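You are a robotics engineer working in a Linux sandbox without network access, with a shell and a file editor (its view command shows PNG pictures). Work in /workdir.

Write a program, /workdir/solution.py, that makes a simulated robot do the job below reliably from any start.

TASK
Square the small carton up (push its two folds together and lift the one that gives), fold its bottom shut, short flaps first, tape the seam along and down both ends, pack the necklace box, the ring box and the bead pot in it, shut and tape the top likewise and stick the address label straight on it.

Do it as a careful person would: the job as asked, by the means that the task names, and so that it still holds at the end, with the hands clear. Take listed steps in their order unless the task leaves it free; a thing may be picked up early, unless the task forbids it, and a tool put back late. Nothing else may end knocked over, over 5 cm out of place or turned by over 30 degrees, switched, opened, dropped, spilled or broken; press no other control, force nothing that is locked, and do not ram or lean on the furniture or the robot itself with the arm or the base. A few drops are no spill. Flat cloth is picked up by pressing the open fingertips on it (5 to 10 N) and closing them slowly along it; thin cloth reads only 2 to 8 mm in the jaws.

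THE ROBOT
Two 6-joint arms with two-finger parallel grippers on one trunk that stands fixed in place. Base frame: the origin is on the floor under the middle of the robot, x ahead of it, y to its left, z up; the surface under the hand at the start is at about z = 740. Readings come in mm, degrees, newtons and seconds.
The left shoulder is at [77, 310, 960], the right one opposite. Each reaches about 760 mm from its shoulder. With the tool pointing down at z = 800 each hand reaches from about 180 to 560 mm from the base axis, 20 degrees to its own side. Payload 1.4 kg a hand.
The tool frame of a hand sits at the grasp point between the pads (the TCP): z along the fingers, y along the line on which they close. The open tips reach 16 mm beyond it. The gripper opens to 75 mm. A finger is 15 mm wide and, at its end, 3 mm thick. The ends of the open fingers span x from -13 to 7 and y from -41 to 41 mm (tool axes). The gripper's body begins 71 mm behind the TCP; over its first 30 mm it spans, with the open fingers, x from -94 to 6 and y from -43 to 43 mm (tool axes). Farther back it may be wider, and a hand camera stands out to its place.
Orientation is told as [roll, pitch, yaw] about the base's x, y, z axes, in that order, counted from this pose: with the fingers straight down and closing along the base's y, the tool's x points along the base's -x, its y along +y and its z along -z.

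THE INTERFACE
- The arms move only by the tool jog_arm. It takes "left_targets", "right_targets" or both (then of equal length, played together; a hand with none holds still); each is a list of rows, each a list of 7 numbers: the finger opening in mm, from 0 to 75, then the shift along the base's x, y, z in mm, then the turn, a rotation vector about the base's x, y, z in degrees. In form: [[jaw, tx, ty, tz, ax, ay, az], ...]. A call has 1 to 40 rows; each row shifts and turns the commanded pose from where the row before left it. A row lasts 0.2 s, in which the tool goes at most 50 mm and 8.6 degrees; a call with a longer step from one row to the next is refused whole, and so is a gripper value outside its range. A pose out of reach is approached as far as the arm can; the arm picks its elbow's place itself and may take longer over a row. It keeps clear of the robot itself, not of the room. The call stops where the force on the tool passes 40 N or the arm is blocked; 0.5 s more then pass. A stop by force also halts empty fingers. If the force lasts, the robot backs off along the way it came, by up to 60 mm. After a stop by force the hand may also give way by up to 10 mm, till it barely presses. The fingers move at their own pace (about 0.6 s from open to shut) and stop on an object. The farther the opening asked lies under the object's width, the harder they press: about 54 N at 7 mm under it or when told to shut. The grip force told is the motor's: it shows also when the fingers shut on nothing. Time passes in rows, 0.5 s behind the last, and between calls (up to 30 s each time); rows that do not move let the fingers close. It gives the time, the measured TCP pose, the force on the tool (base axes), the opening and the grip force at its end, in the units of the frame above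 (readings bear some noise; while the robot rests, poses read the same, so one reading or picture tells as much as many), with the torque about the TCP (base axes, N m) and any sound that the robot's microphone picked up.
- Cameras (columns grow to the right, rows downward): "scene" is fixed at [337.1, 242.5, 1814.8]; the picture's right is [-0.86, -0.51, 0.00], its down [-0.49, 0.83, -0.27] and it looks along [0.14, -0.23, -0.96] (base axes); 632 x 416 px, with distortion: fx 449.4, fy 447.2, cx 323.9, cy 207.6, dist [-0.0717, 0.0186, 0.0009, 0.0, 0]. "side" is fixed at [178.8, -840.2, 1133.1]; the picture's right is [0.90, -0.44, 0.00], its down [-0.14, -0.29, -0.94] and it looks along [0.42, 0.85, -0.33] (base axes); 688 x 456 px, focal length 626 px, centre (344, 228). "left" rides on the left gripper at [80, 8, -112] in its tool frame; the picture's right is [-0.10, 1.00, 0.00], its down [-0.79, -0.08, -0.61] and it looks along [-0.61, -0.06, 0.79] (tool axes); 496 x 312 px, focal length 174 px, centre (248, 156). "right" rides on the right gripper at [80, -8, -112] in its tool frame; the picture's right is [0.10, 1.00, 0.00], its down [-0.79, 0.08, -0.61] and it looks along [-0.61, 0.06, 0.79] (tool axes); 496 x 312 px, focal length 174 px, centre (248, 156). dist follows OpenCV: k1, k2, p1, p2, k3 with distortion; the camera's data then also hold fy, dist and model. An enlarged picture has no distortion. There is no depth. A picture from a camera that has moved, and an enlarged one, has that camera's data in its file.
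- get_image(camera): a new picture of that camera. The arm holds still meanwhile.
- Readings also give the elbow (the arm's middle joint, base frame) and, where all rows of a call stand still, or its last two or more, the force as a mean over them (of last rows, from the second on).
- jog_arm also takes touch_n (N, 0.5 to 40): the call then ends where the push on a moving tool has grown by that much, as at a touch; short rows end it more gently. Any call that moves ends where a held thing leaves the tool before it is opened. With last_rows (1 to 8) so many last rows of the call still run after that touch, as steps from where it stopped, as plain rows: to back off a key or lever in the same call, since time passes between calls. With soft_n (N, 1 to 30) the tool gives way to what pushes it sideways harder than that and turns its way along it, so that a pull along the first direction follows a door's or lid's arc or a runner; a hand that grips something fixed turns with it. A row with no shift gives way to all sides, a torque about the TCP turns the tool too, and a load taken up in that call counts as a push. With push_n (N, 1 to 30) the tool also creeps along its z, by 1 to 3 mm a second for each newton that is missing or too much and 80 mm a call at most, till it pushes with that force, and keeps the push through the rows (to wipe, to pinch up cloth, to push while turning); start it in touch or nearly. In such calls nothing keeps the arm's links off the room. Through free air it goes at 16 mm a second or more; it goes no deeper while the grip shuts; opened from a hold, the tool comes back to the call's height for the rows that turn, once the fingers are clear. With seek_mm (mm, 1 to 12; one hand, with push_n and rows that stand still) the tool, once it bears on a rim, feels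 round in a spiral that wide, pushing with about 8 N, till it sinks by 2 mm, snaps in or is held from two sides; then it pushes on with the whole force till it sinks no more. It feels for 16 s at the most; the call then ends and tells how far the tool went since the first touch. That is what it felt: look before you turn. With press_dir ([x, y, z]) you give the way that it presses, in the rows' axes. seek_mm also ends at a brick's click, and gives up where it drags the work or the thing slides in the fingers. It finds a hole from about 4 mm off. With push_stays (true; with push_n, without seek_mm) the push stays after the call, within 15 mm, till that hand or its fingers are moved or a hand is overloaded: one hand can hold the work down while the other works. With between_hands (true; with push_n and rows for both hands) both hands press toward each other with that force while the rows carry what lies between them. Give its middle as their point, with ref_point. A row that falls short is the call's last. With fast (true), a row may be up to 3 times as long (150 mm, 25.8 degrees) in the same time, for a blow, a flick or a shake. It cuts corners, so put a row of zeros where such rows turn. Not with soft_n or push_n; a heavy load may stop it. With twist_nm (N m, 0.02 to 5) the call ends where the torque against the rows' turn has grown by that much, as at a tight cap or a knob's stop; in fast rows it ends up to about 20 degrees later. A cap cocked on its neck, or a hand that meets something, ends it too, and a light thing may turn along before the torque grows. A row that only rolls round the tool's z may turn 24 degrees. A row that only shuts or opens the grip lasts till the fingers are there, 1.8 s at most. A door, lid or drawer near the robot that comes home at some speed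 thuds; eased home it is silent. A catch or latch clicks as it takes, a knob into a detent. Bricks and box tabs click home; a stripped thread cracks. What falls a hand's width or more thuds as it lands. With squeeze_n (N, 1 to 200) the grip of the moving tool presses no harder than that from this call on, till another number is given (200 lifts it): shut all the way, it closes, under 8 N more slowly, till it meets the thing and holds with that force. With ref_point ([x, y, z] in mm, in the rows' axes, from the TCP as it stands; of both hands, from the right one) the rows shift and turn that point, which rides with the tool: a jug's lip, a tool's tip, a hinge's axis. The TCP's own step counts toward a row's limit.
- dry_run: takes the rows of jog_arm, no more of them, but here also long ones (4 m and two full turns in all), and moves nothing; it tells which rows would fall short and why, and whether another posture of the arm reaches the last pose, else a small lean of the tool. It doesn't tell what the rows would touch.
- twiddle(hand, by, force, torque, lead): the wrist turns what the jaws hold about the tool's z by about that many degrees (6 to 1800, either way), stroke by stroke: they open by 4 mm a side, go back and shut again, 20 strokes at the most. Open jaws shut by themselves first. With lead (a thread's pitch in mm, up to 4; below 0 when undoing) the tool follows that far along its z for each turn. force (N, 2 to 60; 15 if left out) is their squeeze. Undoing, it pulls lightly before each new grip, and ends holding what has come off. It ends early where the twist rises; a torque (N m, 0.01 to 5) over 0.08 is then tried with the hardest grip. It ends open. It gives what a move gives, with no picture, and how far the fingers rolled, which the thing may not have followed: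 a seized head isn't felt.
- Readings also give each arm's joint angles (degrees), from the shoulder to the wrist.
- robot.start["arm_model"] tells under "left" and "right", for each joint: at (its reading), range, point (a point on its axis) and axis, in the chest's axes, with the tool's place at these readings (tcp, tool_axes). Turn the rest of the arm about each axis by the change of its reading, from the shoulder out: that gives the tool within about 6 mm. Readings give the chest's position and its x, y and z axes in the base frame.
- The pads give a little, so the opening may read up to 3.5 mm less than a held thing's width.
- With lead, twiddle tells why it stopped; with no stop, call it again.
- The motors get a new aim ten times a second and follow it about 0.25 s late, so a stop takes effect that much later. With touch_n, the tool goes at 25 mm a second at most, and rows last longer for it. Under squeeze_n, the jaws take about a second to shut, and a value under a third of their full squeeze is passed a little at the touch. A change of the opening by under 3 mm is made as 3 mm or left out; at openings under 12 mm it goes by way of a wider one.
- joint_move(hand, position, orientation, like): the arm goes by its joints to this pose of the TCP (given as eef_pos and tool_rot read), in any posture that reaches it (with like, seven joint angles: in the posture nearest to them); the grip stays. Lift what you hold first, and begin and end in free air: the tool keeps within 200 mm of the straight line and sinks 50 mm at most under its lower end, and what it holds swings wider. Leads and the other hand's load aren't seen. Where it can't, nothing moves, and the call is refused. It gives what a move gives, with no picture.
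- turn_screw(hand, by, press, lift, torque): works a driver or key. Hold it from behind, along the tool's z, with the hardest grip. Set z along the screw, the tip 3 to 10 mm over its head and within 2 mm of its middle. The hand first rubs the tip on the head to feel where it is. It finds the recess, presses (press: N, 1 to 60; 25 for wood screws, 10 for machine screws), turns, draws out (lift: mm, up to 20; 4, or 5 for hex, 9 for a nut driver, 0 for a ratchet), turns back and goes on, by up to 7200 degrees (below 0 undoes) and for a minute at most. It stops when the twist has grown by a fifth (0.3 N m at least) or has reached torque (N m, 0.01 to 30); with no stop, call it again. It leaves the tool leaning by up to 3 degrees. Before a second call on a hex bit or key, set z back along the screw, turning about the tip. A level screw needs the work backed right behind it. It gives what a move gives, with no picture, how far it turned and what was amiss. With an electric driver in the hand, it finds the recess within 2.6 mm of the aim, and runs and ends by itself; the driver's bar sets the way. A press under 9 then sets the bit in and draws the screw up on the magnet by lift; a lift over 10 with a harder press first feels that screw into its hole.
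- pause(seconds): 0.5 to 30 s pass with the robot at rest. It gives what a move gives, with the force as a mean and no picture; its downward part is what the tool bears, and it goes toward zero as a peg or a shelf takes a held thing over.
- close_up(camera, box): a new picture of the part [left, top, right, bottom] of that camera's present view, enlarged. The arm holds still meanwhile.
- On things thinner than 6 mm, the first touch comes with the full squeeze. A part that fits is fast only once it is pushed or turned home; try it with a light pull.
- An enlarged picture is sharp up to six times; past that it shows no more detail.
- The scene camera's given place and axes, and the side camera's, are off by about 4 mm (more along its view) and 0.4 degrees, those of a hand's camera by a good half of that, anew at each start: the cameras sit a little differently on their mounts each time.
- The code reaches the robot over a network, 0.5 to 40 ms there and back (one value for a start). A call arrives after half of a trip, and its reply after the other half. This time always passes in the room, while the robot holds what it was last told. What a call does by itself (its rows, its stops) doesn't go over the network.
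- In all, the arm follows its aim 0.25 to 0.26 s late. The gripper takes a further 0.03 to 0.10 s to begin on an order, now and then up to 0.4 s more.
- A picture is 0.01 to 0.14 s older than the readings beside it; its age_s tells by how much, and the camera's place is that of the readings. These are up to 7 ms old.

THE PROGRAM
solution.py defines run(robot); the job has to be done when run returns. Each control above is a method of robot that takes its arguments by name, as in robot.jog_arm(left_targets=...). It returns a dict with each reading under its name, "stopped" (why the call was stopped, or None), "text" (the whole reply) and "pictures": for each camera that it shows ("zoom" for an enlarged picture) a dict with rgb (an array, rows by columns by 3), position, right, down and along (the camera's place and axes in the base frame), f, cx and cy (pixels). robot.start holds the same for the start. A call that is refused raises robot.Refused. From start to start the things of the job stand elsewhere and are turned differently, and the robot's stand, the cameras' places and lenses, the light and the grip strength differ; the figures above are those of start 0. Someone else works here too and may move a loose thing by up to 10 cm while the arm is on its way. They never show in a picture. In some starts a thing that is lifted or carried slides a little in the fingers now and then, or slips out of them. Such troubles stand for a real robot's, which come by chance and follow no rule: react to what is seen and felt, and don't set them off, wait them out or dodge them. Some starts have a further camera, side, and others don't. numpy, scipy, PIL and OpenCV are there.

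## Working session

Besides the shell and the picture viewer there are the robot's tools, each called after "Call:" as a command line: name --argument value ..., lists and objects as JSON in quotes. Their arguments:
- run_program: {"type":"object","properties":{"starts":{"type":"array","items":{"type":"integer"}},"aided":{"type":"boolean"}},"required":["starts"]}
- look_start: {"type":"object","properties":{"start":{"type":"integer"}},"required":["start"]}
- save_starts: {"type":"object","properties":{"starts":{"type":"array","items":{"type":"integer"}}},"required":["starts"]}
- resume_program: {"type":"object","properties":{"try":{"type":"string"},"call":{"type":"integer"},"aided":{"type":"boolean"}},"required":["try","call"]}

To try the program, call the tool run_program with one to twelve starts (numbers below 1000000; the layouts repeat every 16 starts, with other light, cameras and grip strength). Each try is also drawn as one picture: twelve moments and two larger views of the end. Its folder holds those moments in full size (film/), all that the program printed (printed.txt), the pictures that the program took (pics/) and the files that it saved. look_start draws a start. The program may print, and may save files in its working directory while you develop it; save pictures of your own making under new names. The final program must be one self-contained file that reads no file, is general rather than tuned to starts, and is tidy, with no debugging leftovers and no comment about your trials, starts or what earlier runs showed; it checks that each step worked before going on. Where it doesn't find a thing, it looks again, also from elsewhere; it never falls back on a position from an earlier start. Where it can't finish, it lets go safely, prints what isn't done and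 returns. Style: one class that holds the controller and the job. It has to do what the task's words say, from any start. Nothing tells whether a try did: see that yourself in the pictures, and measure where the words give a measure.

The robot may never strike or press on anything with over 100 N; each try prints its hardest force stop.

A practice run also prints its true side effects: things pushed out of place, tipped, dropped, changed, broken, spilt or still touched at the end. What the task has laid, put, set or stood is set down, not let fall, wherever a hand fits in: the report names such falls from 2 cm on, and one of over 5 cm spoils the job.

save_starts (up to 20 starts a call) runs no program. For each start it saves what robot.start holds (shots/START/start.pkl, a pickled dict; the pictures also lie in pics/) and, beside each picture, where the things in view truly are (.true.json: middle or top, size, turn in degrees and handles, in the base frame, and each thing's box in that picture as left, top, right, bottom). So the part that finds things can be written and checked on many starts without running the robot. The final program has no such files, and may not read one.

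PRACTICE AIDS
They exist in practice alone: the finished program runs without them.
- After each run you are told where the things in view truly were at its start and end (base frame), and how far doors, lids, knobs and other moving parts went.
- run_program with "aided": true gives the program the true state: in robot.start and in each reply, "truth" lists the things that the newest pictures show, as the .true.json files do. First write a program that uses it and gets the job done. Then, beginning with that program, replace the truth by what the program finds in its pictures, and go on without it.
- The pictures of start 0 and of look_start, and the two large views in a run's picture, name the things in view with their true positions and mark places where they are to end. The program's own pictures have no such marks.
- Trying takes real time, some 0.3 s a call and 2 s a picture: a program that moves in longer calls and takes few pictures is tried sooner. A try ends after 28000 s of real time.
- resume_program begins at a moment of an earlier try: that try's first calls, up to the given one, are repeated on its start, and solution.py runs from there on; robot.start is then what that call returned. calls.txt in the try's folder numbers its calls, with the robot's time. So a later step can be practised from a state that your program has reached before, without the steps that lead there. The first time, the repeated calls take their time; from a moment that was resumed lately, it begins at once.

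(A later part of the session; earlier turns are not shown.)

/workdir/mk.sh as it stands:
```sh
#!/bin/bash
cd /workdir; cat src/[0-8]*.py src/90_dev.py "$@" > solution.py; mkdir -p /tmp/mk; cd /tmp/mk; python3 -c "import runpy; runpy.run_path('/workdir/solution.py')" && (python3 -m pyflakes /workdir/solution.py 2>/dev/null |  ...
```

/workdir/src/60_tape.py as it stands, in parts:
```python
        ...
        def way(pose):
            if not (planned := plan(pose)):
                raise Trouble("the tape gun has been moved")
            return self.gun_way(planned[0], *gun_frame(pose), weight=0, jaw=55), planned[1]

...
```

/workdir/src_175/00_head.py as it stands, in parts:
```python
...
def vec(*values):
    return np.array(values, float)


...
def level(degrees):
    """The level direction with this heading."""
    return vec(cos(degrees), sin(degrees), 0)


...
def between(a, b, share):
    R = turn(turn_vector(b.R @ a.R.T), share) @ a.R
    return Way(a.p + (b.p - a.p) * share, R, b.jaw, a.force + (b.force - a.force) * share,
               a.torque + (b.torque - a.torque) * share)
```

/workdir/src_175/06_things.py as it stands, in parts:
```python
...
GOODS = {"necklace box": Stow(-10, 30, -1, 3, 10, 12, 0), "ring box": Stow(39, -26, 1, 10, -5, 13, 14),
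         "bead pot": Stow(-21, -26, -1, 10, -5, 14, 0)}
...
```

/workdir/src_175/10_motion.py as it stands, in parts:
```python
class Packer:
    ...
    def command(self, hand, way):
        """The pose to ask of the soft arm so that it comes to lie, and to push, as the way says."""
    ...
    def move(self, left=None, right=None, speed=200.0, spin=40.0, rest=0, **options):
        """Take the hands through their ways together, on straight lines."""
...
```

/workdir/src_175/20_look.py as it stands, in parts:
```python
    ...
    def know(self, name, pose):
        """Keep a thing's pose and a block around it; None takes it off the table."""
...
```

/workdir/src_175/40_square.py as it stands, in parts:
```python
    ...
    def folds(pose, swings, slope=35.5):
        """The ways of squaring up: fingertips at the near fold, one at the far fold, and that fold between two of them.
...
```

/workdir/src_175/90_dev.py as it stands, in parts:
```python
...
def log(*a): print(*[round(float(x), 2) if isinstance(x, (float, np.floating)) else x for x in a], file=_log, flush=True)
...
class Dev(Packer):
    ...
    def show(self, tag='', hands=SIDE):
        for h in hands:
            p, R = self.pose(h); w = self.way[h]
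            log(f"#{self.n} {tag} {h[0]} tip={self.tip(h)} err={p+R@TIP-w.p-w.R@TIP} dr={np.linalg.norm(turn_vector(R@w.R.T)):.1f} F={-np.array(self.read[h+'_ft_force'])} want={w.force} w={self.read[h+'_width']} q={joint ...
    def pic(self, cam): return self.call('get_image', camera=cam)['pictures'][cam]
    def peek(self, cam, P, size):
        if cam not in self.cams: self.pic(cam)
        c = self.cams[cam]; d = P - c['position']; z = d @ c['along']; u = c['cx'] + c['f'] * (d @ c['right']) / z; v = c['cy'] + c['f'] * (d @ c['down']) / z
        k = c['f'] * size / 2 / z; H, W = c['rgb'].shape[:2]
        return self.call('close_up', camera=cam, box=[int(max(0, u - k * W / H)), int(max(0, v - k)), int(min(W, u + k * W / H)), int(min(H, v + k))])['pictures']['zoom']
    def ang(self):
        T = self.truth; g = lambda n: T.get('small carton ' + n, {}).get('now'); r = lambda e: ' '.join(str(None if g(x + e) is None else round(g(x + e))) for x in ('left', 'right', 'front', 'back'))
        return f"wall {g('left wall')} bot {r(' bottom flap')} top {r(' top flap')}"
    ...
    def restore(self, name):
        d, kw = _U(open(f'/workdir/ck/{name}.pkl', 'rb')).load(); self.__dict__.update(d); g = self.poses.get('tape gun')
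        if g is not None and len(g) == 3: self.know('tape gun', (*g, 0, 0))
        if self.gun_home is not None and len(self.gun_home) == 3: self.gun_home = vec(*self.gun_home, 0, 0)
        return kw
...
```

```bash
cd /workdir; grep -H TROUBLE runs/176_start*/log.txt | cut -c1-260; cat src/55_pack.py; cat src/40_square.py
```

```text
runs/176_start162/log.txt:TROUBLE #323 the necklace box is out of reach ['pack:1651', 'pick:1097', 'plan:1640']
runs/176_start163/log.txt:TROUBLE #135 an arm was stopped (stopped in row 16 (right hand): the force on the tool passed its limit at 40 N (the readings are from after the stop); the commanded pose is now the measured one) ['square_up:1330', 'bend_over:1357', '
runs/176_start163/log.txt:TROUBLE #399 the necklace box is out of reach ['pack:1651', 'pick:1097', 'plan:1640']
runs/176_start164/log.txt:TROUBLE #445 an arm was stopped (stopped in row 7 (right hand): the held thing left the tool; the commanded pose is now the measured one) ['pack:1662', 'travel:740', 'go:618', 'move:2278', 'move:615', 'play:641']
runs/176_start165/log.txt:TROUBLE #176 an arm was stopped (stopped in row 13 (right hand): the held thing left the tool; the commanded pose is now the measured one) ['tape:1982', 'tape_seam:1939', 'carry_gun:1799', 'travel:740', 'go:618', 'move:2278', 'move:61
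runs/176_start171/log.txt:TROUBLE #179 the flap is jammed or has slipped out ['fold_long:1527', 'bend:1513']
runs/176_start172/log.txt:TROUBLE #189 an arm was stopped (stopped in row 35 (right hand): the held thing left the tool; the commanded pose is now the measured one) ['tape:1982', 'tape_seam:1939', 'carry_gun:1799', 'travel:740', 'go:618', 'move:2278', 'move:61
runs/176_start172/log.txt:TROUBLE #542 an arm was stopped (stopped in row 21 (right hand): the held thing left the tool; the commanded pose is now the measured one) ['tape:1982', 'tape_seam:1939', 'carry_gun:1799', 'travel:740', 'go:618', 'move:2278', 'move:61
runs/176_start172/log.txt:TROUBLE #650 an arm was stopped (stopped in row 38 (right hand): the held thing left the tool; the commanded pose is now the measured one) ['tape:1982', 'tape_seam:1977', 'carry_gun:1799', 'travel:740', 'go:618', 'move:2278', 'move:61
runs/176_start177/log.txt:TROUBLE #559 an arm was stopped (stopped in row 6 (right hand): the held thing left the tool; the commanded pose is now the measured one) ['tape:1982', 'tape_seam:1939', 'carry_gun:1799', 'travel:740', 'go:618', 'move:2278', 'move:615

    # ---------------------------------------------------------------- packing

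    def pack(self, name):
        """Set one of the goods on the carton's floor with the right hand; the left one brings it within reach."""
        stow = GOODS[name]

        def grip(pose):
            return self.grips("right", name, pose, stow.depth, (stow.tilt,), (stow.offset,))[0]

        def plan(pose):
            room, way = grip(pose)
            if room < 1:
                raise Trouble(f"the {name} is out of reach")
            return way, way.p + way.R @ TIP - vec(*pose[:2], TABLE)

        def spots(pose):
            return [goal for goal in self.shared_spots(name, pose)[:90] if grip(goal)[0] > 8]

        if grip(self.poses[name])[0] < 4:
            if len(spots(self.poses[name])) < 8:
                self.clear_away(HANDOVER, but=name)
            self.shift(name, spots)
        self.park("left")
        height = self.pick("right", name, plan)[2]
        self.go("right", self.shifted("right", Z * 12), speed=60)
        middle, seam, across = self.frame()
        along = stow.along - stow.side * stow.offset

        def way(up, aside, lean, jaw=0.0):
            point = middle + seam * along + across * aside + Z * (8 + height + up)
            return touch(point, grasp_axes(stow.side * seam, stow.tilt, stow.side * lean), jaw)

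        path = ((192, 8, 16), (140, 8, 10), (90, 0.3 * stow.across, 2), (38, 0.4 * stow.across, 0),
                *((up, stow.across, stow.lean) for up in (33, 8)))
        self.travel("right", way(*path[0]), upright=True)
        self.confirm()
        self.go("right", way(*path[1]), speed=70)
        for _ in range(3):
            self.go("right", [way(*step) for step in path[2:]], speed=70, rest=1)
            self.go("right", way(0, *path[-1][1:])._replace(force=-Z), speed=30, rest=1)
            miss = self.tip("right") - self.way["right"].p - self.way["right"].R @ TIP; log('down', along, miss @ np.column_stack([seam, across, Z]))
            if miss[2] < 9:
                break
            self.go("right", [way(*step) for step in path[:1:-1]], speed=70)
            along -= 6 * np.sign(miss @ seam)           # the hand sits on a flap's edge, and its fingers swing to that side
        else:
            raise Trouble(f"the {name} doesn't get down to the carton's floor")
        jaw, felt = self.width("right") + 10, self.width("right") > 35
        self.let_go("right", jaw)
        self.go("right", [way(*step, jaw) for step in path[::-1]], speed=90)
        if not self.packed_in(name, felt):
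            raise Trouble(f"the {name} isn't seen in the carton")

    def packed_in(self, name, felt=False):
        """Look into the carton for one of the goods, and note it if it is seen there or was felt between the fingers there."""
        x, y, yaw = self.poses["carton"][:3]
        kind, stow = KINDS[name], GOODS[name]
        view = self.look_at("right", vec(x, y, TABLE + 40), 300, heights=(82, 88))
        floor, mouth = placed([grid((-100, 100), (-70, 70), (z,)) for z in (8, 175)], x, y, yaw)

        def shape(pose, name=name):
            return [part + Z * 8 for part in KINDS[name].shape(pose)]

        others = [grown(part, 3) for other, pose in self.packed.items() for part in shape(pose, other)]
        known = view.free & (silhouette(view, [mouth]) > 0) & (silhouette(view, others) == 0)
        sight = view, kind.colour(view) * (1 - card_colour(view)), known
        place = placed([vec(stow.along, stow.across, 0)], x, y, yaw)[0][:2]
        guesses = [search(sight, shape, (*place, yaw, tilt), yaw + np.arange(-45, 46 + tilt, 15), [floor]) for tilt in (0, 90)]
        pose, _, misfit = min((fit([sight], shape, guess, (12, 12, 6)) for guess in guesses), key=lambda found: found[2])
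        log('inside', name, (pose[:3] - (x, y, yaw)) @ turn(Z, yaw), pose[3], misfit)
        if misfit < 0.5 or felt:
            self.packed[name] = pose if misfit < 0.5 else vec(*place, yaw, 0)
        return name in self.packed

    def recover(self, name):
        """Find a thing that has slipped out of the hand: in the open carton, or else on the table."""
        if not (name in GOODS and self.seams and self.poses["carton"][-1] and self.packed_in(name)):
            self.park("right")
            self.hunt(name)

    # ---------------------------------------------------------------- squaring the carton up

    @staticmethod
    def flat_points(pose):
        return placed([grid(np.linspace(-102, 242, 13), np.linspace(-122, 122, 9), (8,))], *pose)[0]

    @staticmethod
    def folds(pose, swings, slope=35.5):
        """The ways of squaring up: fingertips at the near fold, one at the far fold, and that fold between two of them.

        The tips slope so that, with one corner on the table, another one meets the fold between its two walls."""
        seam, Q = level(pose[2]), turn(Z, pose[2] + 90)
        R = Q @ turn(Z, -swings[1]) @ turn(X, slope) @ DOWN @ turn(Z, -58)
        heel, upper = vec(7, -40.5, 16), vec(7, 37.5, 16)
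        near, aside = vec(*pose[:2], TABLE) - seam * 112 - Q[:, 0] * 16, Q[:, 0] * (Q[:, 0] @ R @ (NIB - upper) - 20)

        def stop(along=0.0, down=0.0, up=0.0, lean=35, back=0.0):
            tool = Q @ turn(Z, swings[0]) @ turn(X, -lean) @ DOWN
            return touch(near + Z * (up + 3.5) - seam * back, tool, 0, seam * along - Z * down, vec(0, -3, 16))

        def edge(force=0.0, down=0.0, up=0.0, back=0.0):
            span = aside + seam * np.sqrt(341 ** 2 - up ** 2) + Z * (up + R[2] @ (NIB - heel))
            return touch(near + span + seam * back, R, 75, -unit(span) * force - Z * down, NIB)

        def notch(angle, along=0.0, down=0.0, off=NONE):
            span = aside + seam * (204 + 140 * cos(angle) + 12 * max(0, -cos(angle) / sin(angle)))
            way = touch(near + span + off + Z * (7 + 140 * sin(angle) - R[2] @ (upper - NIB)), R, 75, -unit(span) * along, NIB)
            return way._replace(force=way.force - Z * down, torque=way.torque + touch(NONE, R, 75, -Z * down, upper).torque)

        return stop, edge, notch

    def swings(self, pose, need):
        """How far each hand has to swing round its fold to square a carton up there; None if one of them can't."""
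        def ease(hand, swing):
            stop, edge, notch = self.folds(pose, (swing, swing))
            ways = {"left": [stop(), stop(up=60), *(stop(lean=48, up=up, back=0.65 * up) for up in (0, 25, 50))],
                    "right": [edge(back=24), edge(up=50, back=24), notch(65), notch(135)]}
            return self.ease(hand, ways[hand], FIXED)

        found = [next((swing for swing in options if ease(hand, swing) > need), None)
                 for hand, options in (("left", (0, 10, 20)), ("right", range(16, 49, 8)))]
        return None if None in found else found

    def work_place(self):
        """Poses through which the flat carton can slide to a place where both hands can square it up."""
        start = self.poses["flat carton"]
        goals = sorted(grid(range(430, 501, 10), range(-210, -69, 10), range(-92, -67, 4)),
                       key=lambda goal: norm((goal - (456, -140, -84)) * vec(1, 0.6, 2)))
        first = self.gap(self.flat_points(start), FIXED)
        stay = [(3.5, start)] if (np.abs(start - (460, -140, -81)) <= (35, 70, 13)).all() else []
        for need, goal in stay + list(product((8, 6, 4), goals)):
            if self.gap(self.flat_points(goal), FIXED) < 2 * need or not self.swings(goal, need):
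                continue
            for detour in sorted(grid((-50, 0, 50), (-50, 0, 50), (0,)), key=norm):
                path = [start + (goal - start) * s + detour * sin(180 * s) for s in np.linspace(0, 1, 13)]
                if all(self.gap(self.flat_points(pose), FIXED) > min(first - 1, 8) for pose in path):
                    return path
        raise Trouble("there is no room to square the carton up")

    def drag(self, path, pull):
        """Slide the flat carton through some poses, with the fingertips of both hands pressed on it."""
        half = path[len(path) // 2]
        towards = turn(Z, -half[2]) @ unit(vec(60, 300, 0) - vec(*half[:2], 0) - 70 * level(half[2]))
        lines, tools = {}, {}
        for hand, side in SIDE.items():
            spot = vec(70, 0, 0) + side * 100 * towards
            lines[hand] = [placed([spot + Z * np.interp(spot[0], (-100, 40), (6, 11))], *pose)[0] for pose in path]
            facing = unit(vec(60, 300 * side, 0) - lines[hand][0] * vec(1, 1, 0))
            points = [*lines[hand], lines[hand][0] + Z * 60, lines[hand][-1] + Z * 60]
            tools[hand] = self.reaching(hand, points, grasp_axes(facing, -8))

        def ways(k, up=0.0, press=0.0, pull=0.0):
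            ahead = max(k, 1)
            return [touch(line[k] + Z * up, tools[hand], 0, unit(line[ahead] - line[ahead - 1] + Z * 1e-3) * pull - Z * press)
                    for hand, line in lines.items()]

        self.approach(*ways(0, 60))
        self.move(*ways(0, 12), speed=100)
        self.move(*ways(0, 0, 6), speed=30, rest=1)
        self.move(*zip(*[ways(k, 0, 6, pull) for k in range(len(path))]), speed=70, rest=1)
        self.move(*zip(ways(-1, 0, 4), ways(-1, 4), ways(-1, 60)), speed=100)
        self.know("flat carton", path[-1])

    def make_room(self):
        """Put the goods out of the way and slide the flat carton to the place of work; gives its pose and the swings there."""
        for attempt in range(6):
            path = self.work_place()
            goal = path[-1]
            behind = placed([grid((-190, -150, -110), range(-80, 81, 20), (8,))], *goal)
            self.clear_away(np.vstack([*map(self.flat_points, path[::2]), *behind, WORK]))
            self.park("left")
            self.measure_flat()
            pose, length = self.poses["flat carton"], norm((goal - path[0]) * (1, 1, 2))
            if norm(pose - path[0]) > 8:
                continue
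            if length < 4 and (swings := self.swings(pose, 6) or self.swings(pose, 2)):
                return pose, swings
            if 0 < length < 30:             # the joints' friction swallows the beginning of a stroke
                path = np.linspace(path[0], goal + (goal - path[0]) * 7 / length, 13)
            strokes = int(abs(goal[2] - path[0][2]) / 45) + 1
            self.drag(path[:int(np.ceil(12 / strokes)) + 1], 2.4 + 0.4 * attempt)
            self.park("left", "right")
            self.measure_flat(); log('dragged', path[0], goal, self.poses["flat carton"])
        raise Trouble("the flat carton can't be slid into place")

    def square_up(self):
        """Push the carton's two folds together, harder and harder, and lift the one that gives."""
        pose, swings = self.make_room()
        stop, edge, notch = self.folds(pose, swings)

        def span():
            return norm(self.tip("left") - self.tip("right", NIB))

        self.approach(stop(up=60), edge(up=50, back=24))
        self.move(stop(up=8), edge(up=8, back=24), speed=100, rest=1)
        self.move(stop(0, 6), edge(0, 2.5, back=24), speed=25)
        self.move([stop(3, 6), stop(7, 6), stop(7, 6)], [edge(7, 2), edge(10), edge(10, up=25)], speed=35, rest=1)
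        flat = span(); log('flat', flat)
        if abs(flat - 337) > 10:
            raise Trouble("the folds weren't caught")
        self.know("carton", (*pose[:2] - 2 * level(pose[2])[:2], pose[2], 90, 9, 0, 0, 0, 0, 0))
        for force in (23, 28, 33):
            self.move(stop(0.8 * force, 6), edge(force, up=28), speed=60, rest=2)
            self.move([stop(11, 6), stop(7, 6)], [edge(15, up=52), notch(45, 8, 1)], speed=80, rest=1); log('span', force, span())
            if flat - span() > 9:
                break
        if not 9 < flat - span() < 45:
            raise Trouble("the fold didn't give")
        self.bend_over(stop, notch, level(pose[2]))

    def reopen(self):
        """Square up a carton that has sunk back part of the way; how far shows only from its open end."""
        pose, middle = self.poses["carton"], self.things["carton"][0].p
        along = level(pose[2])

        def wish(way):
            return 0.5 * (way.p + way.R @ LENS)[2] + 60 * abs(way.R[:, 2] @ along)

        views = [self.overview(middle, 700), self.look_at("right", vec(*middle[:2], TABLE + 30), 330, wish, heights=(30, 40, 50))]
        guesses = [(*pose[:2] + 72 * (sin(skewed) - sin(pose[4])) * along[:2], pose[2], 90, skewed, *pose[5:])
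                   for skewed in (30, 45, 60, 75)]
        found = [self.locate("carton", views, guess, 0, (12, 12, 5, 0, 8)) for guess in guesses]; log('reopen', *[(pose[:5], round(misfit, 3)) for pose, misfit in found])
        self.know("carton", min(found, key=lambda each: each[1])[0])
        x, y, yaw, _, skewed = self.poses["carton"][:5]
        seam = level(yaw)
        pose = vec(x, y, yaw) - (72 * sin(skewed) + 4) * seam
        stop, _, notch = self.folds(pose, self.swings(pose, 10) or self.swings(pose, 2) or (0, 40))
        self.approach(stop(up=60), notch(90 - skewed, off=Z * 4 + seam * 36))
        self.move([stop(up=8), stop(0, 6)], [notch(90 - skewed, off=seam * gap) for gap in (28, 15)], speed=60, rest=1)
        self.move([stop(3, 6), stop(7, 6)], [notch(90 - skewed, 3), notch(max(90 - skewed, 45), 8, 1)], speed=50, rest=1)
        self.expect(x=pose[0], y=pose[1], skewed=9)
        self.bend_over(stop, notch, seam)

    def bend_over(self, stop, notch, seam):
        """Bend the walls so far past upright that they spring back to about square."""
        self.move([stop(4, 6, lean=lean) for lean in (38, 44, 48)],
                  [notch(65, 5, 3), notch(88, 3.5, 5), notch(105, 2, 7)], speed=45)
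        self.go("left", [stop(lean=48), stop(lean=48, up=160, back=104)])
        self.go("right", [notch(120, 0.5, 7), notch(135, 0, 7)], speed=80, rest=2)
        self.go("right", [notch(120, 0, 2), notch(105, 0, 1), notch(90),
                          notch(78, off=Z * 4), notch(78, off=Z * 60 + seam * 25)], speed=70)
```

View /workdir/runs/176_start163/film.png

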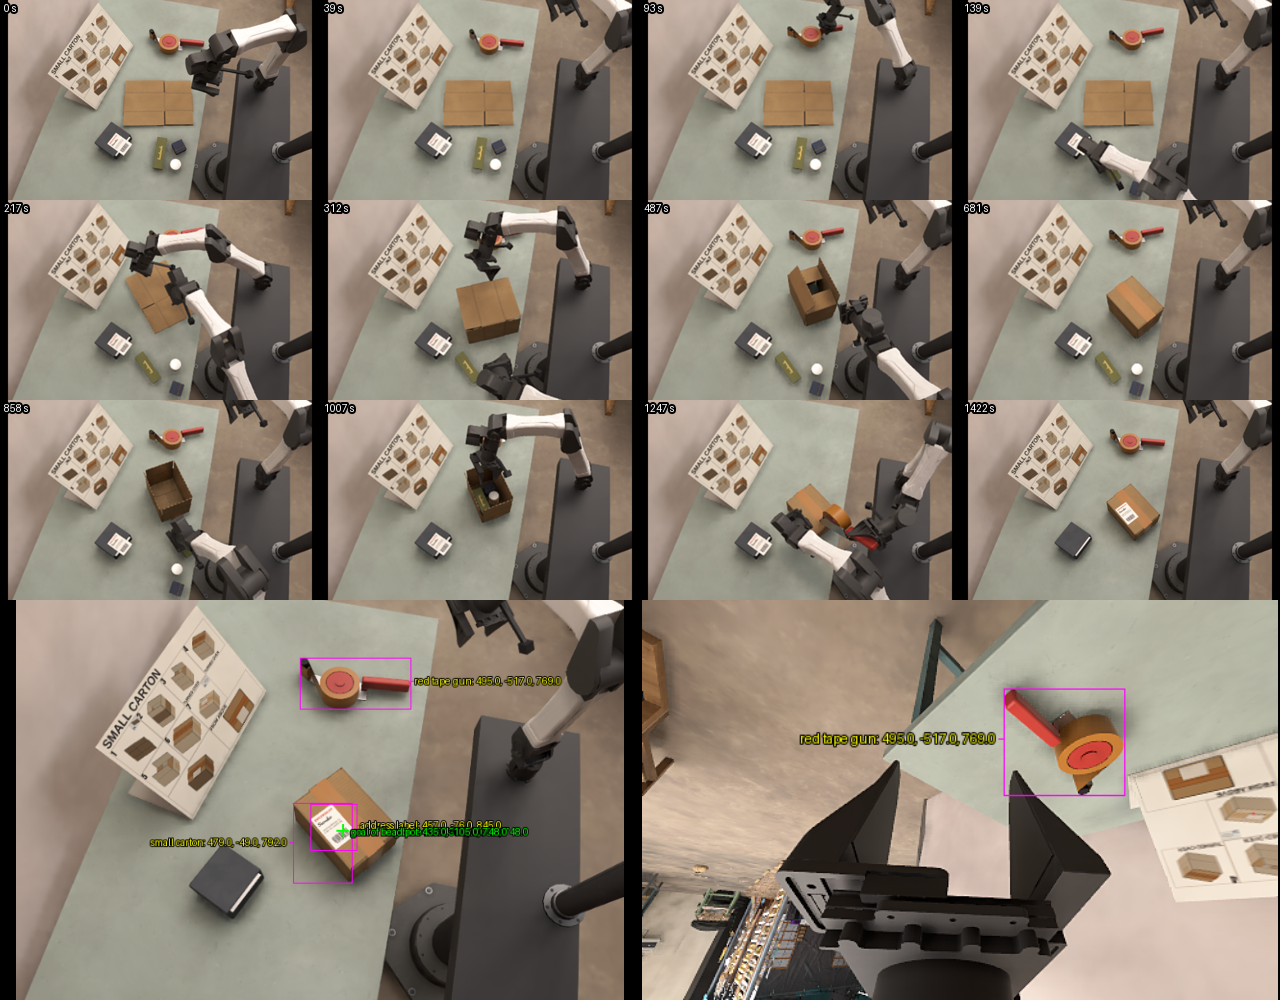

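```bash
cd /workdir; for s in 162 163; do grep -v 't#' runs/176_start$s/log.txt | grep -B6 -A8 'out of reach' | cut -c1-170; echo; done; grep -B8 -A8 'TROUBLE #135' runs/176_start163/log.txt | cut -c1-250; sed -n '128,140p' runs/176_start163/calls.txt | cut -c1-400; cat src/10_motion.py
```

```text
   m#298 0.05 [ 483 -185  -55    0    1    0    0    0   -3   90]  wall None bot None None None None top None None None None
STEP #299 604s pack the necklace box
seen necklace box [495.2 139.8 -25.3   0. ] 0.03
seen necklace box [495.1 139.1 -25.4   0. ] 0.03
seen necklace box [378.6  23.9 -84.5   0. ] 0.03
seen necklace box [443.2  64.  -86.4   0. ] 0.01
TROUBLE #323 the necklace box is out of reach ['pack:1651', 'pick:1097', 'plan:1640']
   m#329 0.05 [ 483 -184  -55    0    1    0    0    0   -3   90]  wall None bot None None None None top None None None None
STEP #330 657s pack the necklace box
seen necklace box [443.1  59.8 -87.5   0. ] 0.02
seen necklace box [442.8  59.4 -87.3   0. ] 0.02
seen necklace box [398.9  43.7 -55.4   0. ] 0.03
seen necklace box [399.1  43.1 -55.5   0. ] 0.04
confirm 0
down -10 [-4.3 -4.1 -1.7]

   m#375 0.05 [ 487 -188  -57    0    2    0    0    0   -3   90]  wall None bot None None None None top None None None None
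STEP #376 786s pack the necklace box
seen necklace box [500.  160.1 -41.4   0. ] 0.04
seen necklace box [499.5 159.3 -41.6   0. ] 0.03
seen necklace box [378.1  24.  -40.6   0. ] 0.05
seen necklace box [495.2   8.3 -41.9   0. ] 0.14
TROUBLE #399 the necklace box is out of reach ['pack:1651', 'pick:1097', 'plan:1640']
   m#405 0.05 [ 486 -187  -57    0    2    0    0    0   -3   90]  wall None bot None None None None top None None None None
moved necklace box [466.9  27.  -42.5   0. ] 0.04
STEP #406 841s pack the necklace box
seen necklace box [465.1  29.  -42.6   0. ] 0.02
seen necklace box [466.7  29.4 -42.4   0. ] 0.03
seen necklace box [379.5  26.  -41.3   0. ] 0.05
seen necklace box [379.9  25.6 -41.5   0. ] 0.06
confirm 0

confirm 0
dragged [ 469.3 -167.8  -15.5] [ 460. -140.  -84.] [ 479.  -152.4  -48.7]
confirm 0
dragged [ 479.  -152.4  -48.7] [ 460. -140.  -84.] [ 465.2 -140.6  -78.6]
confirm 0
flat 334.82
span 23 320.11
   !#135 stopped in row 16 (right hand): the force on the tool passed its limit at 40 N (the readings are from after the stop); the commanded pose is now the measured one
TROUBLE #135 an arm was stopped (stopped in row 16 (right hand): the force on the tool passed its limit at 40 N (the readings are from after the stop); the commanded pose is now the measured one) ['square_up:1330', 'bend_over:1357', 'move:2278', 'mov
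   m#146 0.05 [ 491 -148  -65   90   40    0    0    0    0    0]  wall None bot None None None None top None None None None
STEP #147 282s square the carton up
reopen (array([ 493.4, -156.6,  -65.6,   90. ,   52.9]), np.float32(0.048)) (array([ 493.5, -157.5,  -65.7,   90. ,   54.7]), np.float32(0.047)) (array([ 493.7, -158. ,  -65.6,   90. ,   55.6]), np.float32(0.047)) (array([ 493.6, -157.5,  -65.6,   90
confirm 0
   m#162 0.02 [ 465 -101  -63   90    7    0    0    0    0    0]  wall None bot None None None None top None None None None
moved bead pot [375.3 141.5  -3.4   0. ] 0.1
STEP #163 320s stand the carton with its bottom up
pinch (27, 60, 30) 6
128 244.9 s jog_arm
129 244.9 s close_up
130 246.3 s jog_arm
131 248.6 s jog_arm
132 253.0 s jog_arm
133 255.1 s jog_arm
134 257.0 s jog_arm
135 260.7 s jog_arm
136 263.0 s jog_arm
137 264.5 s jog_arm
138 265.8 s jog_arm
139 268.1 s jog_arm
140 269.4 s jog_arm
class Packer:
    def __init__(self, robot):
        self.robot = robot
        self.read = dict(robot.start)
        self.scene = robot.start["pictures"]["scene"]
        self.scene_error = NONE                                     # how far the scene camera is taken to be off its given place
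        self.skew = {hand: np.zeros(12) for hand in SIDE}
        self.held = {hand: np.zeros((0, 3)) for hand in SIDE}       # points of what a hand carries, in its frame
        self.poses, self.things = {}, {}                            # what stands on the table, and blocks around it
        self.taken = {}                                             # for a hand: what it carries, from where, and the way there
        self.gun_home = self.grip = self.pinch = None               # where the tape gun lay; how it and the label are held
        self.rolling = None                                         # the place for rolling the carton over
        self.former = None                                          # the carton's pose before the last step
        self.fussy = False                                          # whether, after a failure, it has to stand more exactly
        self.retry = 0                                              # how often the present step has failed before
        self.surveyed, self.seams, self.packed, self.labelled = False, 0, {}, False        # how far the job has got
        self.creased = set()                                        # the flaps that have been bent, each with its end's number
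        self.top = None                                             # the table top's outline
        self.tints = {}                                             # the table top's colour in each camera
        self.overlooked = Counter()                                 # how often a hand's camera has missed a thing
        self.asked, self.way = {}, {}                               # the pose asked of each arm, and what it is meant to give
        self.adrift = set()                                         # the arms whose asked pose is only roughly known
        for hand in SIDE:
            self.take_over(hand, min(75.0, self.read[hand + "_width"]))

    # ---------------------------------------------------------------- moving

    def call(self, name, **arguments):
        reply = getattr(self.robot, name)(**arguments)
        self.read.update(reply)
        return reply

    def reading(self, hand):
        turned = Rotation.from_euler("xyz", self.read[hand + "_tool_rot"], degrees=True).as_matrix()
        return np.array(self.read[hand + "_eef_pos"], float), turned @ DOWN

    def place(self, hand, q):
        """Where the tool truly is when the motors read these angles."""
        p, R = chain(hand, q + self.skew[hand][:6])[2:]
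        return p + self.skew[hand][6:9], R

    def joints(self, hand, way):
        """The motors' angles that truly bring the tool to a way."""
        return joints_for(hand, way.p - self.skew[hand][6:9], way.R) - self.skew[hand][:6]

    def pose(self, hand):
        return self.place(hand, joints_for(hand, *self.reading(hand)))

    def tip(self, hand, at=TIP):
        p, R = self.pose(hand)
        return p + R @ at

    def width(self, hand):
        return self.read[hand + "_width"]

    def strayed(self, hand):
        """Whether something keeps the hand from its way."""
        return norm(self.pose(hand)[0] - self.way[hand].p) > 35

    def take_over(self, hand, jaw):
        """Go on from where the hand is, as the robot does after a stop."""
        self.asked[hand] = self.reading(hand)
        self.way[hand] = Way(*self.pose(hand), jaw, NONE, NONE)
        self.adrift.update(SIDE)

    def anchor(self, hand):
        """Rows only shift the asked pose, so name it outright once the hand is in free air again."""
        p, R = self.asked[hand]
        self.call("joint_move", hand=hand, position=p.tolist(), like=list(self.read[hand + "_joint angles"]),
                  orientation=Rotation.from_matrix(R @ DOWN).as_euler("xyz", degrees=True).tolist())
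        self.adrift.remove(hand)

    def command(self, hand, way):
        """The pose to ask of the soft arm so that it comes to lie, and to push, as the way says."""
        q = self.joints(hand, way)
        points, hinges, p, _ = chain(hand, q)
        give = np.degrees((np.cross(hinges, p - points) @ way.force / 1000 + hinges @ way.torque) / STIFF)
        q = q + give * LAG / max(norm(chain(hand, q + give)[2] - p), LAG)
        wanted = chain(hand, q)[2]
        low, high = np.maximum(RANGE[:, 0] + 1.5, vec(-180, -180, BEND + 6, -180, -180, -180)), RANGE[:, 1] - 1.5
        for _ in range(3):                  # at a joint's end the others make up for the place
            if (q >= low).all() and (q <= high).all():
                break
            q = np.clip(q, low, high)
            points, hinges, p, _ = chain(hand, q)
            slopes = np.radians(np.cross(hinges, p - points)).T * ((q > low) & (q < high))
            q = q + np.linalg.solve(slopes.T @ slopes + np.diag([1.0, 1, 1, 4, 4, 4]), slopes.T @ (wanted - p))
        return chain(hand, np.clip(q, low, high))[2:]

    def move(self, left=None, right=None, speed=200.0, spin=40.0, rest=0, **options):
        """Take the hands through their ways together, on straight lines."""
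        plans = {hand: [ways] if isinstance(ways, Way) else list(ways)
                 for hand, ways in (("left", left), ("right", right)) if ways is not None}
        stations = {hand: [(self.way[hand], self.asked[hand])] for hand in plans}
        for k in range(max(map(len, plans.values()))):
            legs = {hand: (stations[hand][-1][0], plans[hand][min(k, len(plans[hand]) - 1)]) for hand in plans}
            seconds = max(max(norm(b.p - a.p) / speed, norm(turn_vector(b.R @ a.R.T)) / spin,
                              norm(self.command(hand, b)[0] - self.command(hand, a)[0]) / speed)
                          for hand, (a, b) in legs.items())
            count = max(1, int(np.ceil(seconds / 0.2 - 1e-6)))
            for step in range(1, count + 1):
                self.add_station(stations, {hand: between(*legs[hand], step / count) for hand in plans})
        for line in stations.values():
            line += line[-1:] * rest
        for first in range(0, len(next(iter(stations.values()))) - 1, 40):
            self.play({hand: line[first:first + 41] for hand, line in stations.items()}, options)

    def go(self, hand, ways, **options):
        self.move(**{hand: ways}, **options)

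    def add_station(self, stations, ways):
        """Append one step for each hand, cut into as many rows as the robot's limits ask for."""
        goals = {hand: self.command(hand, way) for hand, way in ways.items()}
        starts = {hand: stations[hand][-1][1] for hand in ways}
        steps = {hand: (goals[hand][0] - starts[hand][0], turn_vector(goals[hand][1] @ starts[hand][1].T)) for hand in ways}
        count = int(max(max(norm(shift) / 49, norm(twist) / 8.5) for shift, twist in steps.values())) + 1
        for hand, (shift, twist) in steps.items():
            p, R = starts[hand]
            stations[hand] += [(ways[hand], (p + shift * k / count, turn(twist, k / count) @ R)) for k in range(1, count + 1)]

    def play(self, stations, options):
        rows = {hand + "_targets": [[float(way.jaw), *map(float, p - p0), *map(float, turn_vector(R @ R0.T))]
                                    for (_, (p0, R0)), (way, (p, R)) in zip(line, line[1:])]
                for hand, line in stations.items()}
        reply = self.call("jog_arm", **rows, **options)
        short = re.search(r"out of reach[^\n]*?row (\d+)", reply["text"])
        for hand, line in stations.items():
            self.way[hand], self.asked[hand] = line[min(int(short.group(1)), len(line) - 1) if short else -1]
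            if reply["stopped"]:
                self.take_over(hand, self.way[hand].jaw)
        if reply["stopped"] or short:
            raise Trouble(f"an arm was stopped ({reply['stopped'] or 'out of reach'})")

    def shifted(self, hand, by=NONE, **changes):
        """The hand's present way, shifted and without its push."""
        return self.way[hand]._replace(**{"p": self.way[hand].p + by, "force": NONE, "torque": NONE, **changes})

    def settle(self, hand, way, at=TIP, within=1.5):
        """Go to a way through free air, and make up for what the joints' friction leaves over."""
        aim = way
        for _ in range(3):
            self.go(hand, aim, speed=100, rest=1)
            miss = way.p + way.R @ at - self.tip(hand, at)
            if norm(miss) < within or norm(miss) > 15:
                break
            aim = aim._replace(p=aim.p + miss)
        return aim.p - way.p

    # ---------------------------------------------------------------- finding a path

    def hand_points(self, hand, p, R, jaw):
        return np.vstack([p + np.vstack([*hand_parts(jaw), self.held[hand]]) @ R.T, wrist_motor(hand, p, R)])

    def room(self, hand, q, jaw):
        """How far a posture keeps from each obstacle, less the distance that is wanted there."""
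        other, way = OTHER[hand], self.way[OTHER[hand]]
        p, R = self.place(hand, q)
        points, theirs = np.vstack([self.hand_points(hand, p, R, jaw), p + TIPS @ R.T]), self.hand_points(other, *way[:3])
        arm, their_arm = spine(hand, q), spine(other, self.joints(other, way))
        return vec(*[min(outside(points, block) - 22, outside(arm[14:], block) - 55)
                     for block in sum(self.things.values(), ROOM)],
                   norm(arm[:, None] - their_arm).min() - 165, norm(points[:, None] - theirs).min() - 40,
                   norm(points[:, None] - their_arm).min() - 70, norm(theirs[:, None] - arm).min() - 70,
                   norm(points[:, None] - arm[:14]).min() - 70, 3 * leeway(hand, q) - 9)

    def fits(self, hand, way):
        return self.room(hand, self.joints(hand, way), way.jaw).min() > 0

    def others(self, *names):
        return [other for other in self.things if other not in names]

    def gap(self, points, names):
        """How far some points keep from the named things."""
        return min([outside(points, block) for name in names for block in self.things.get(name, ())] + [100])

    def ease(self, hand, ways, names=()):
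        """The least leeway of the arm, or the least gap between the hand and the named things, in some ways."""
        return min(min(leeway(hand, self.joints(hand, way)), self.gap(self.hand_points(hand, *way[:3]), names)) for way in ways)

    def reaching(self, hand, points, R):
        """Tool axes that are tilted outwards just enough to reach all of some points with the fingertips."""
        across = np.cross(unit((points[0] - vec(60, 300 * SIDE[hand], 0)) * vec(1, 1, 0)), Z)
        tilted = [turn(across, tilt) @ R for tilt in range(0, 46, 3)]
        return max(tilted, key=lambda R: min(self.ease(hand, [touch(point, R) for point in points]), 7))

    def path(self, hand, goal, upright, via):
        """Ways that lead to a goal around all obstacles: those given, or others that turn the joints evenly."""
        start = self.way[hand]
        ends = [self.joints(hand, way) for way in (start, goal)]
        if leeway(hand, ends[1]) < 0:
            raise Trouble(f"the {hand} arm can't reach its goal")
        jaws = [self.width(hand)] * 2 if len(self.held[hand]) else [max(start.jaw, goal.jaw), goal.jaw]
        least = [np.minimum(self.room(hand, q, jaw), 0) - 3 for q, jaw in zip(ends, jaws)]

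        def postures(knots, step):
            return [q for a, b in zip(knots, knots[1:]) for q in np.linspace(a, b, int(np.abs(b - a).max() / step) + 2)[1:]]

        def clear(q, slack):
            R = self.place(hand, q)[1]
            if upright and (R @ start.R.T)[2, 2] < cos(35):
                return False
            away = [np.abs(q - end).max() for end in ends]
            wanted = np.minimum(*[np.minimum(low + 0.8 * angle, 0) for low, angle in zip(least, away)])
            wanted[:-1] = np.minimum(wanted[:-1], -slack)
            return (self.room(hand, q, jaws[np.argmin(away)]) >= wanted).all()

        def raised(way, height, aside=NONE):
            inward = unit((vec(60, 300 * SIDE[hand], 0) - way.p) * vec(1, 1, 0))
            return self.joints(hand, way._replace(p=way.p + aside + Z * height + inward * 0.4 * max(height - 80, 0)))

        if via and all(clear(self.joints(hand, way), 9) for way in via):
            return via
        if via: log('via blocked')
        random = np.random.default_rng(0)
        routes = [[]] + [[raised(start, a), raised(goal, b)] for a, b in product((0, 50, 110, 160, 210), repeat=2)]
        routes += [[raised(start, a, 60 * level(bearing)), raised(goal, b, 60 * level(bearing) * (b > 100))]
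                   for a, b, bearing in product((80, 160, 220), (0, 50, 160), range(0, 360, 60))]
        halfway = (ends[0] + ends[1]) / 2
        routes += [[halfway + random.normal(size=6) * vec(15, 25, 25, 30, 25, 10) * (1 + k / 400)] for k in range(600)]
        routes += [[end + random.normal(size=6) * vec(15, 20, 20, 25, 20, 10) for end in ends] for _ in range(900)]
        routes = [[ends[0], *route, ends[1]] for route in routes]
        routes.sort(key=lambda knots: norm(np.diff(knots, axis=0) * vec(2, 2, 2, 1, 1, 0.5)).sum())
        for slack, knots in product((0, 9), routes):
            if all(clear(q, slack) for part in (knots[1:-1], postures(knots, 15), postures(knots, 3)) for q in part):
                places = [self.place(hand, q) for q in postures(knots, 8)]
                return [between(start, goal, (k + 1) / len(places))._replace(p=p, R=R) for k, (p, R) in enumerate(places[:-1])]
        raise Trouble(f"no free path for the {hand} arm")

    def travel(self, hand, goal, upright=False, via=()):
        """Go to a way through free air; upright keeps the hand's load level."""
        self.go(hand, [*self.path(hand, goal, upright, via), goal], speed=240, spin=42)
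        if self.strayed(hand):
            raise Trouble(f"the {hand} hand is caught on something")
        if hand in self.adrift:
            self.anchor(hand)

    def approach(self, left, right):
        """Bring both hands to their ways, one after the other."""
        goals = {"left": left, "right": right}
        first = max(SIDE, key=lambda hand: self.room(hand, self.joints(hand, goals[hand]), goals[hand].jaw)[-6:-2].min())
        if self.room(first, self.joints(first, goals[first]), goals[first].jaw)[-6:-2].min() < -20:
            self.park(OTHER[first])
        for hand in (first, OTHER[first]):
            self.travel(hand, goals[hand])
        self.confirm()

    def park(self, *hands):
        """Take hands out of the work's and the scene camera's way."""
        for hand in hands:
            side = SIDE[hand]
            way = touch(vec(230, 540 * side, 990), turn(Z, 50 * side) @ turn(Y, -20) @ DOWN, 0 if len(self.held[hand]) else 75)
            if norm(way.p - self.way[hand].p) > 10:
                self.travel(hand, way)
```

```bash
cd /workdir; cat src/90_dev.py; cat dev/go.py; cat res.sh; ls runs/176_start163; ls runs/176_start163/*.pkl 2>/dev/null | head -40; grep -l "passed its limit" runs/1[4-7]*/log.txt | while read f; do grep -H -B2 "passed its limit.*bend_over" $f | cut -c1-110; done
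```

```text
# ======================================================================== development only
import os, pickle, json, warnings, time, traceback
warnings.simplefilter('ignore')
np.set_printoptions(precision=1, suppress=True, linewidth=200)
_log = open('log.txt', 'w')
def log(*a): print(*[round(float(x), 2) if isinstance(x, (float, np.floating)) else x for x in a], file=_log, flush=True)
class _P(pickle.Pickler):
    def persistent_id(self, o):
        if isinstance(o, type) and globals().get(o.__name__) is o and o.__module__ == Packer.__module__: return o.__name__
class _U(pickle.Unpickler):
    def persistent_load(self, n): return globals()[n]
VERBOSE = [False]; STOP = [None]; TRACE = [None]
class Halt(BaseException): pass
class Dev(Packer):
    def __init__(self, robot):
        self.n = 0; self.truth = {}; self.cams = dict(robot.start.get('pictures') or {}); self.offset = None; self.misfit = 0
        if 'scene' not in self.cams: robot.start['pictures'] = {'scene': None}
        super().__init__(robot); self.note(robot.start)
    def note(self, r):
        for t in r.get('truth') or []: self.truth[t['name']] = dict(t, n=self.n)
    def call(self, name, **kw):
        self.n += 1; r = super().call(name, **kw); self.note(r)
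        if name == 'get_image': self.cams[kw['camera']] = r['pictures'][kw['camera']]
        if name == 'jog_arm':
            for l in r['text'].split('\n'):
                if l and not l.startswith(('time_s', 'left_', 'right_', 'chest', 'truth', 'stops so far')) and 'joints allow' not in l: log(f'   !#{self.n}', l[:230])
        return r
    def move(self, left=None, right=None, **kw):
        for h, ws in (('left', left), ('right', right)):
            for w in ([] if ws is None else [ws] if isinstance(ws, Way) else ws):
                q = self.joints(h, w); sl = leeway(h, q)
                if sl < 0.5: log(f'   IK#{self.n+1}', h, w.p, q, round(sl, 1))
        try: return super().move(left, right, **kw)
        finally:
            if VERBOSE[0]: self.show(hands=[h for h, w in (('left', left), ('right', right)) if w is not None])
            names = [f.name for f in traceback.extract_stack()]
            if TRACE[0] in names and not {'travel', *TRACE[1:]} & set(names): self.trace(f'#{self.n}')
    def show(self, tag='', hands=SIDE):
        for h in hands:
            p, R = self.pose(h); w = self.way[h]
            log(f"#{self.n} {tag} {h[0]} tip={self.tip(h)} err={p+R@TIP-w.p-w.R@TIP} dr={np.linalg.norm(turn_vector(R@w.R.T)):.1f} F={-np.array(self.read[h+'_ft_force'])} want={w.force} w={self.read[h+'_width']} q={joints_for(h,*self.reading(h)).round()}")
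    def pic(self, cam): return self.call('get_image', camera=cam)['pictures'][cam]
    def peek(self, cam, P, size):
        if cam not in self.cams: self.pic(cam)
        c = self.cams[cam]; d = P - c['position']; z = d @ c['along']; u = c['cx'] + c['f'] * (d @ c['right']) / z; v = c['cy'] + c['f'] * (d @ c['down']) / z
        k = c['f'] * size / 2 / z; H, W = c['rgb'].shape[:2]
        return self.call('close_up', camera=cam, box=[int(max(0, u - k * W / H)), int(max(0, v - k)), int(min(W, u + k * W / H)), int(min(H, v + k))])['pictures']['zoom']
    def ang(self):
        T = self.truth; g = lambda n: T.get('small carton ' + n, {}).get('now'); r = lambda e: ' '.join(str(None if g(x + e) is None else round(g(x + e))) for x in ('left', 'right', 'front', 'back'))
        return f"wall {g('left wall')} bot {r(' bottom flap')} top {r(' top flap')}"
    def save(self, name, **kw):
        _P(open(f'/workdir/ck/{name}.pkl', 'wb')).dump(({k: v for k, v in self.__dict__.items() if k not in ('robot', 'last') and not callable(v)}, kw))
    def restore(self, name):
        d, kw = _U(open(f'/workdir/ck/{name}.pkl', 'rb')).load(); self.__dict__.update(d); g = self.poses.get('tape gun')
        if g is not None and len(g) == 3: self.know('tape gun', (*g, 0, 0))
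        if self.gun_home is not None and len(self.gun_home) == 3: self.gun_home = vec(*self.gun_home, 0, 0)
        return kw
    def true_frame(self):
        T = {k[13:]: np.array(t['centre']) for k, t in self.truth.items() if k.startswith('small carton') and 'centre' in t and t['n'] == self.n}
        P = {k[13:]: np.array(t['pivot']) for k, t in self.truth.items() if k.endswith('flap') and t['n'] == self.n}
        M = {'': (0, 0, -71.7), 'back wall': (0, 0, 71.7), 'left wall': (-101.7, 0, 0), 'right wall': (101.7, 0, 0)}
        a = [M[k] for k in M if k in T]; b = [T[k] for k in M if k in T]
        for k, p in P.items():
            s, e, _ = k.split(); m = M['' if s == 'front' else s + ' wall']; a.append((m[0], (47 if s in ('left', 'right') else 50.5) * (1 if e == 'top' else -1), m[2])); b.append(p)
        assert len(a) > 3
        a, b = np.array(a, float), np.array(b, float); R = Rotation.align_vectors(b - b.mean(0), a - a.mean(0))[0].as_matrix()
        return b.mean(0) - R @ a.mean(0), R[:, 0], R[:, 1]
    def measure_flat(self):
        super().measure_flat(); t = self.truth.get('small carton'); p = self.poses['flat carton']
        if t and self.offset is None: self.offset = (vec(*t['centre'][:2], 0), p - vec(*t['centre'][:2], nearest(t['yaw'], p[2], 180)))
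    def centre_frame(self):
        super().centre_frame(); log('frame', self.scene_error)
        if self.offset: self.offset = (self.offset[0], self.offset[1] + self.scene_error)
    def true(self, name):
        t = self.truth[name]; o, d = self.offset
        return o + turn(Z, d[2]) @ (vec(*t['centre']) - o) + vec(*d[:2], 0), t.get('yaw', 0) + d[2]
    def overview(self, *a):
        v = super().overview(*a); self.last = v; return v
    def look(self, cam):
        v = super().look(cam); self.last = v; return v
    def trace(self, tag, *a):
        self.peek('side' if 'side' in self.cams else 'scene', self.things.get('carton', self.things.get('flat carton'))[0].p + Z * 20, 400)
        log(tag, self.ang(), *[self.tip(h) for h in SIDE], [(round(norm(self.asked[h][0]-self.reading(h)[0])), round(norm(vec(*self.read[h+'_ft_force'])))) for h in SIDE], *[np.array(x) for x in a])
    def take(self, hand, name, pose):
        super().take(hand, name, pose); log(f'      t#{self.n} took', name, self.read[hand + '_width'], self.read[hand + '_grip_force'])
    def trace_label(self, tag, *a):
        if 'address label' not in self.truth: return
        t = self.truth['address label']; p, yaw = self.true('address label'); o, ex, f = self.frame()
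        if t['n'] == self.n: log(f'#{self.n}', tag, (p - self.rim()) @ np.column_stack([ex, f, Z]), nearest(yaw + 90 - self.poses['carton'][2], 0, 180), t['tilt'], t['foot_top_z'], *a)
    def note_tape(self, tag, r):
        F = -vec(*self.read['right_ft_force']) - 4.7 * Z; _, ex, f = self.frame()
        log(f'      t#{self.n}', tag, r, 'F', vec(F @ ex, F @ f, F[2]))
    def measure(self):
        try: super().measure()
        finally:
            try:
                p, ex, up = self.true_frame(); o, d = self.offset; T = turn(Z, d[2]); t = vec(*(o + T @ (p - o) + vec(*d[:2], 0))[:2], nearest(heading(T @ ex), -60, 180))
            except Exception: t = ''
            log(f'   m#{self.n} {self.misfit:.2f}', self.poses.get('carton', vec()).round().astype(int), t, self.ang())
            v = self.last; pickle.dump((tuple(v._replace(red=v.red.astype(np.float16), yellow=v.yellow.astype(np.float16), light=v.light.astype(np.float16))), dict(self.poses), dict(self.truth), self.top), open(f'v{self.n:03d}.pkl', 'wb'))
    def next_step(self):
        s = super().next_step(); self.save(f'{os.path.basename(os.getcwd())[:3]}_{start_no()}_{self.n}')
        log(f"STEP #{self.n} {self.read['time_s']:.0f}s", s and s[0])
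        if s and STOP[0] and STOP[0] in s[0]: raise Halt()
        return s
    def attempt(self, action):
        def logged():
            try: action()
            except Exception as e:
                log(f'TROUBLE #{self.n}', e, [f'{f.name}:{f.lineno}' for f in traceback.extract_tb(e.__traceback__)][1:])
                if STOP[0] == 'trouble': raise Halt()
                raise
        return super().attempt(logged)
def start_no(): return os.getcwd().split('start')[-1]
def run(robot):
    c = Dev(robot); t = time.process_time()
    try: main(c, start_no())
    except Halt: pass
    except Exception as e: log(*[f'{f.name}:{f.lineno}' for f in traceback.extract_tb(e.__traceback__)], repr(e)[:300]); print('FAILED', repr(e)[:150])
    log('END cpu', time.process_time() - t)
def main(c,n):
    c.work()
#!/bin/bash
cd /workdir; rm -f view/a.png; cut -c1-260 $(./last.sh)/log.txt | awk '/IK#/{if(!(($1) in s)){s[$1]=1;print};next}{print}'; [ -n "$1" ] && ./pics.sh "$@" 2>/dev/null; true
calls.txt
film
film.png
log.txt
pics
printed.txt
solution.py
v146.pkl
v162.pkl
v173.pkl
v183.pkl
v194.pkl
v204.pkl
v223.pkl
v237.pkl
v248.pkl
v334.pkl
v342.pkl
v353.pkl
v364.pkl
v375.pkl
v405.pkl
v443.pkl
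v480.pkl
v502.pkl
v512.pkl
v522.pkl
v541.pkl
v555.pkl
v566.pkl
v656.pkl
v664.pkl
v702.pkl
v704.pkl
v725.pkl
runs/176_start163/v146.pkl
runs/176_start163/v162.pkl
runs/176_start163/v173.pkl
runs/176_start163/v183.pkl
runs/176_start163/v194.pkl
runs/176_start163/v204.pkl
runs/176_start163/v223.pkl
runs/176_start163/v237.pkl
runs/176_start163/v248.pkl
runs/176_start163/v334.pkl
runs/176_start163/v342.pkl
runs/176_start163/v353.pkl
runs/176_start163/v364.pkl
runs/176_start163/v375.pkl
runs/176_start163/v405.pkl
runs/176_start163/v443.pkl
runs/176_start163/v480.pkl
runs/176_start163/v502.pkl
runs/176_start163/v512.pkl
runs/176_start163/v522.pkl
runs/176_start163/v541.pkl
runs/176_start163/v555.pkl
runs/176_start163/v566.pkl
runs/176_start163/v656.pkl
runs/176_start163/v664.pkl
runs/176_start163/v702.pkl
runs/176_start163/v704.pkl
runs/176_start163/v725.pkl
runs/153_start102/log.txt-span 23 321.55
runs/153_start102/log.txt-   !#115 stopped in row 7 (right hand): the force on the tool passed its limit at 40
runs/153_start102/log.txt:TROUBLE #115 an arm was stopped (stopped in row 7 (right hand): the force on the too
runs/153_start91/log.txt-span 23 322.18
runs/153_start91/log.txt-   !#114 stopped in row 17 (right hand): the force on the tool passed its limit at 40
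runs/153_start91/log.txt:TROUBLE #114 an arm was stopped (stopped in row 17 (right hand): the force on the too
runs/166_start115/log.txt-span 23 319.34
runs/166_start115/log.txt-   !#139 stopped in row 16 (right hand): the force on the tool passed its limit at 4
runs/166_start115/log.txt:TROUBLE #139 an arm was stopped (stopped in row 16 (right hand): the force on the to
runs/175_start139/log.txt-span 23 316.67
runs/175_start139/log.txt-   !#116 stopped in row 17 (right hand): the force on the tool passed its limit at 4
runs/175_start139/log.txt:TROUBLE #116 an arm was stopped (stopped in row 17 (right hand): the force on the to
runs/175_start159/log.txt-span 23 314.52
runs/175_start159/log.txt-   !#148 stopped in row 18 (right hand): the force on the tool passed its limit at 4
runs/175_start159/log.txt:TROUBLE #148 an arm was stopped (stopped in row 18 (right hand): the force on the to
runs/176_start163/log.txt-span 23 320.11
runs/176_start163/log.txt-   !#135 stopped in row 16 (right hand): the force on the tool passed its limit at 4
runs/176_start163/log.txt:TROUBLE #135 an arm was stopped (stopped in row 16 (right hand): the force on the to
```

```bash
cd /workdir; ls ck | grep '^176_163' | head; grep STEP runs/176_start163/log.txt | head -5; cat > dev/bo.py <<'E'
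def main(c,n):
    read=dict(c.read); cams=c.cams
    c.restore('176_163_'+CK); c.read.update(read); c.n=134; c.cams=cams
    for g in GOODS: c.know(g,None)
    pose=vec(465.2,-140.6,-78.6); c.know('flat carton',pose)
    swings=c.swings(pose,6) or c.swings(pose,2); log('swings',swings)
    stop,edge,notch=c.folds(pose,swings)
    c.know("carton", (*pose[:2] - 2 * level(pose[2])[:2], pose[2], 90, 9, 0, 0, 0, 0, 0))
    for h,w in (('left',stop(7,6)),('right',notch(45,8,1))):
        c.way[h]=w; c.asked[h]=c.command(h,w)
    c.show()
    L=[stop(7,6)]+[stop(4, 6, lean=lean) for lean in (38, 44, 48)]; R=[notch(45,8,1),notch(65, 5, 3), notch(88, 3.5, 5), notch(105, 2, 7)]
    def snap():
        c.show(); P=c.way['right'].p
        c.peek('scene',vec(470,-190,800),520); c.pic('right')
        if 'side' in c.cams: c.peek('side',vec(470,-190,820),450)
        log(c.ang())
    try: c.pic('side')
    except Exception: pass
    c.pic('scene')
    snap()
    try:
        for k in range(3):
            for s in (0.5,1) if k<2 else (0.33,0.66,1):
                c.move(between(L[k],L[k+1],s),between(R[k],R[k+1],s),speed=45); snap()
    except Trouble as e: log(e); snap()
E

```

```text
176_163_0.pkl
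176_163_147.pkl
176_163_163.pkl
176_163_174.pkl
176_163_184.pkl
176_163_195.pkl
176_163_205.pkl
176_163_224.pkl
176_163_238.pkl
176_163_249.pkl
STEP #0 0s find all things
STEP #43 75s lay the tape gun ready
STEP #62 101s square the carton up
STEP #147 282s square the carton up
STEP #163 320s stand the carton with its bottom up
```

```bash
cd /workdir; sed -i "s/+CK)/+'62')/" dev/bo.py; ./mk.sh dev/bo.py
```

```text
built
```

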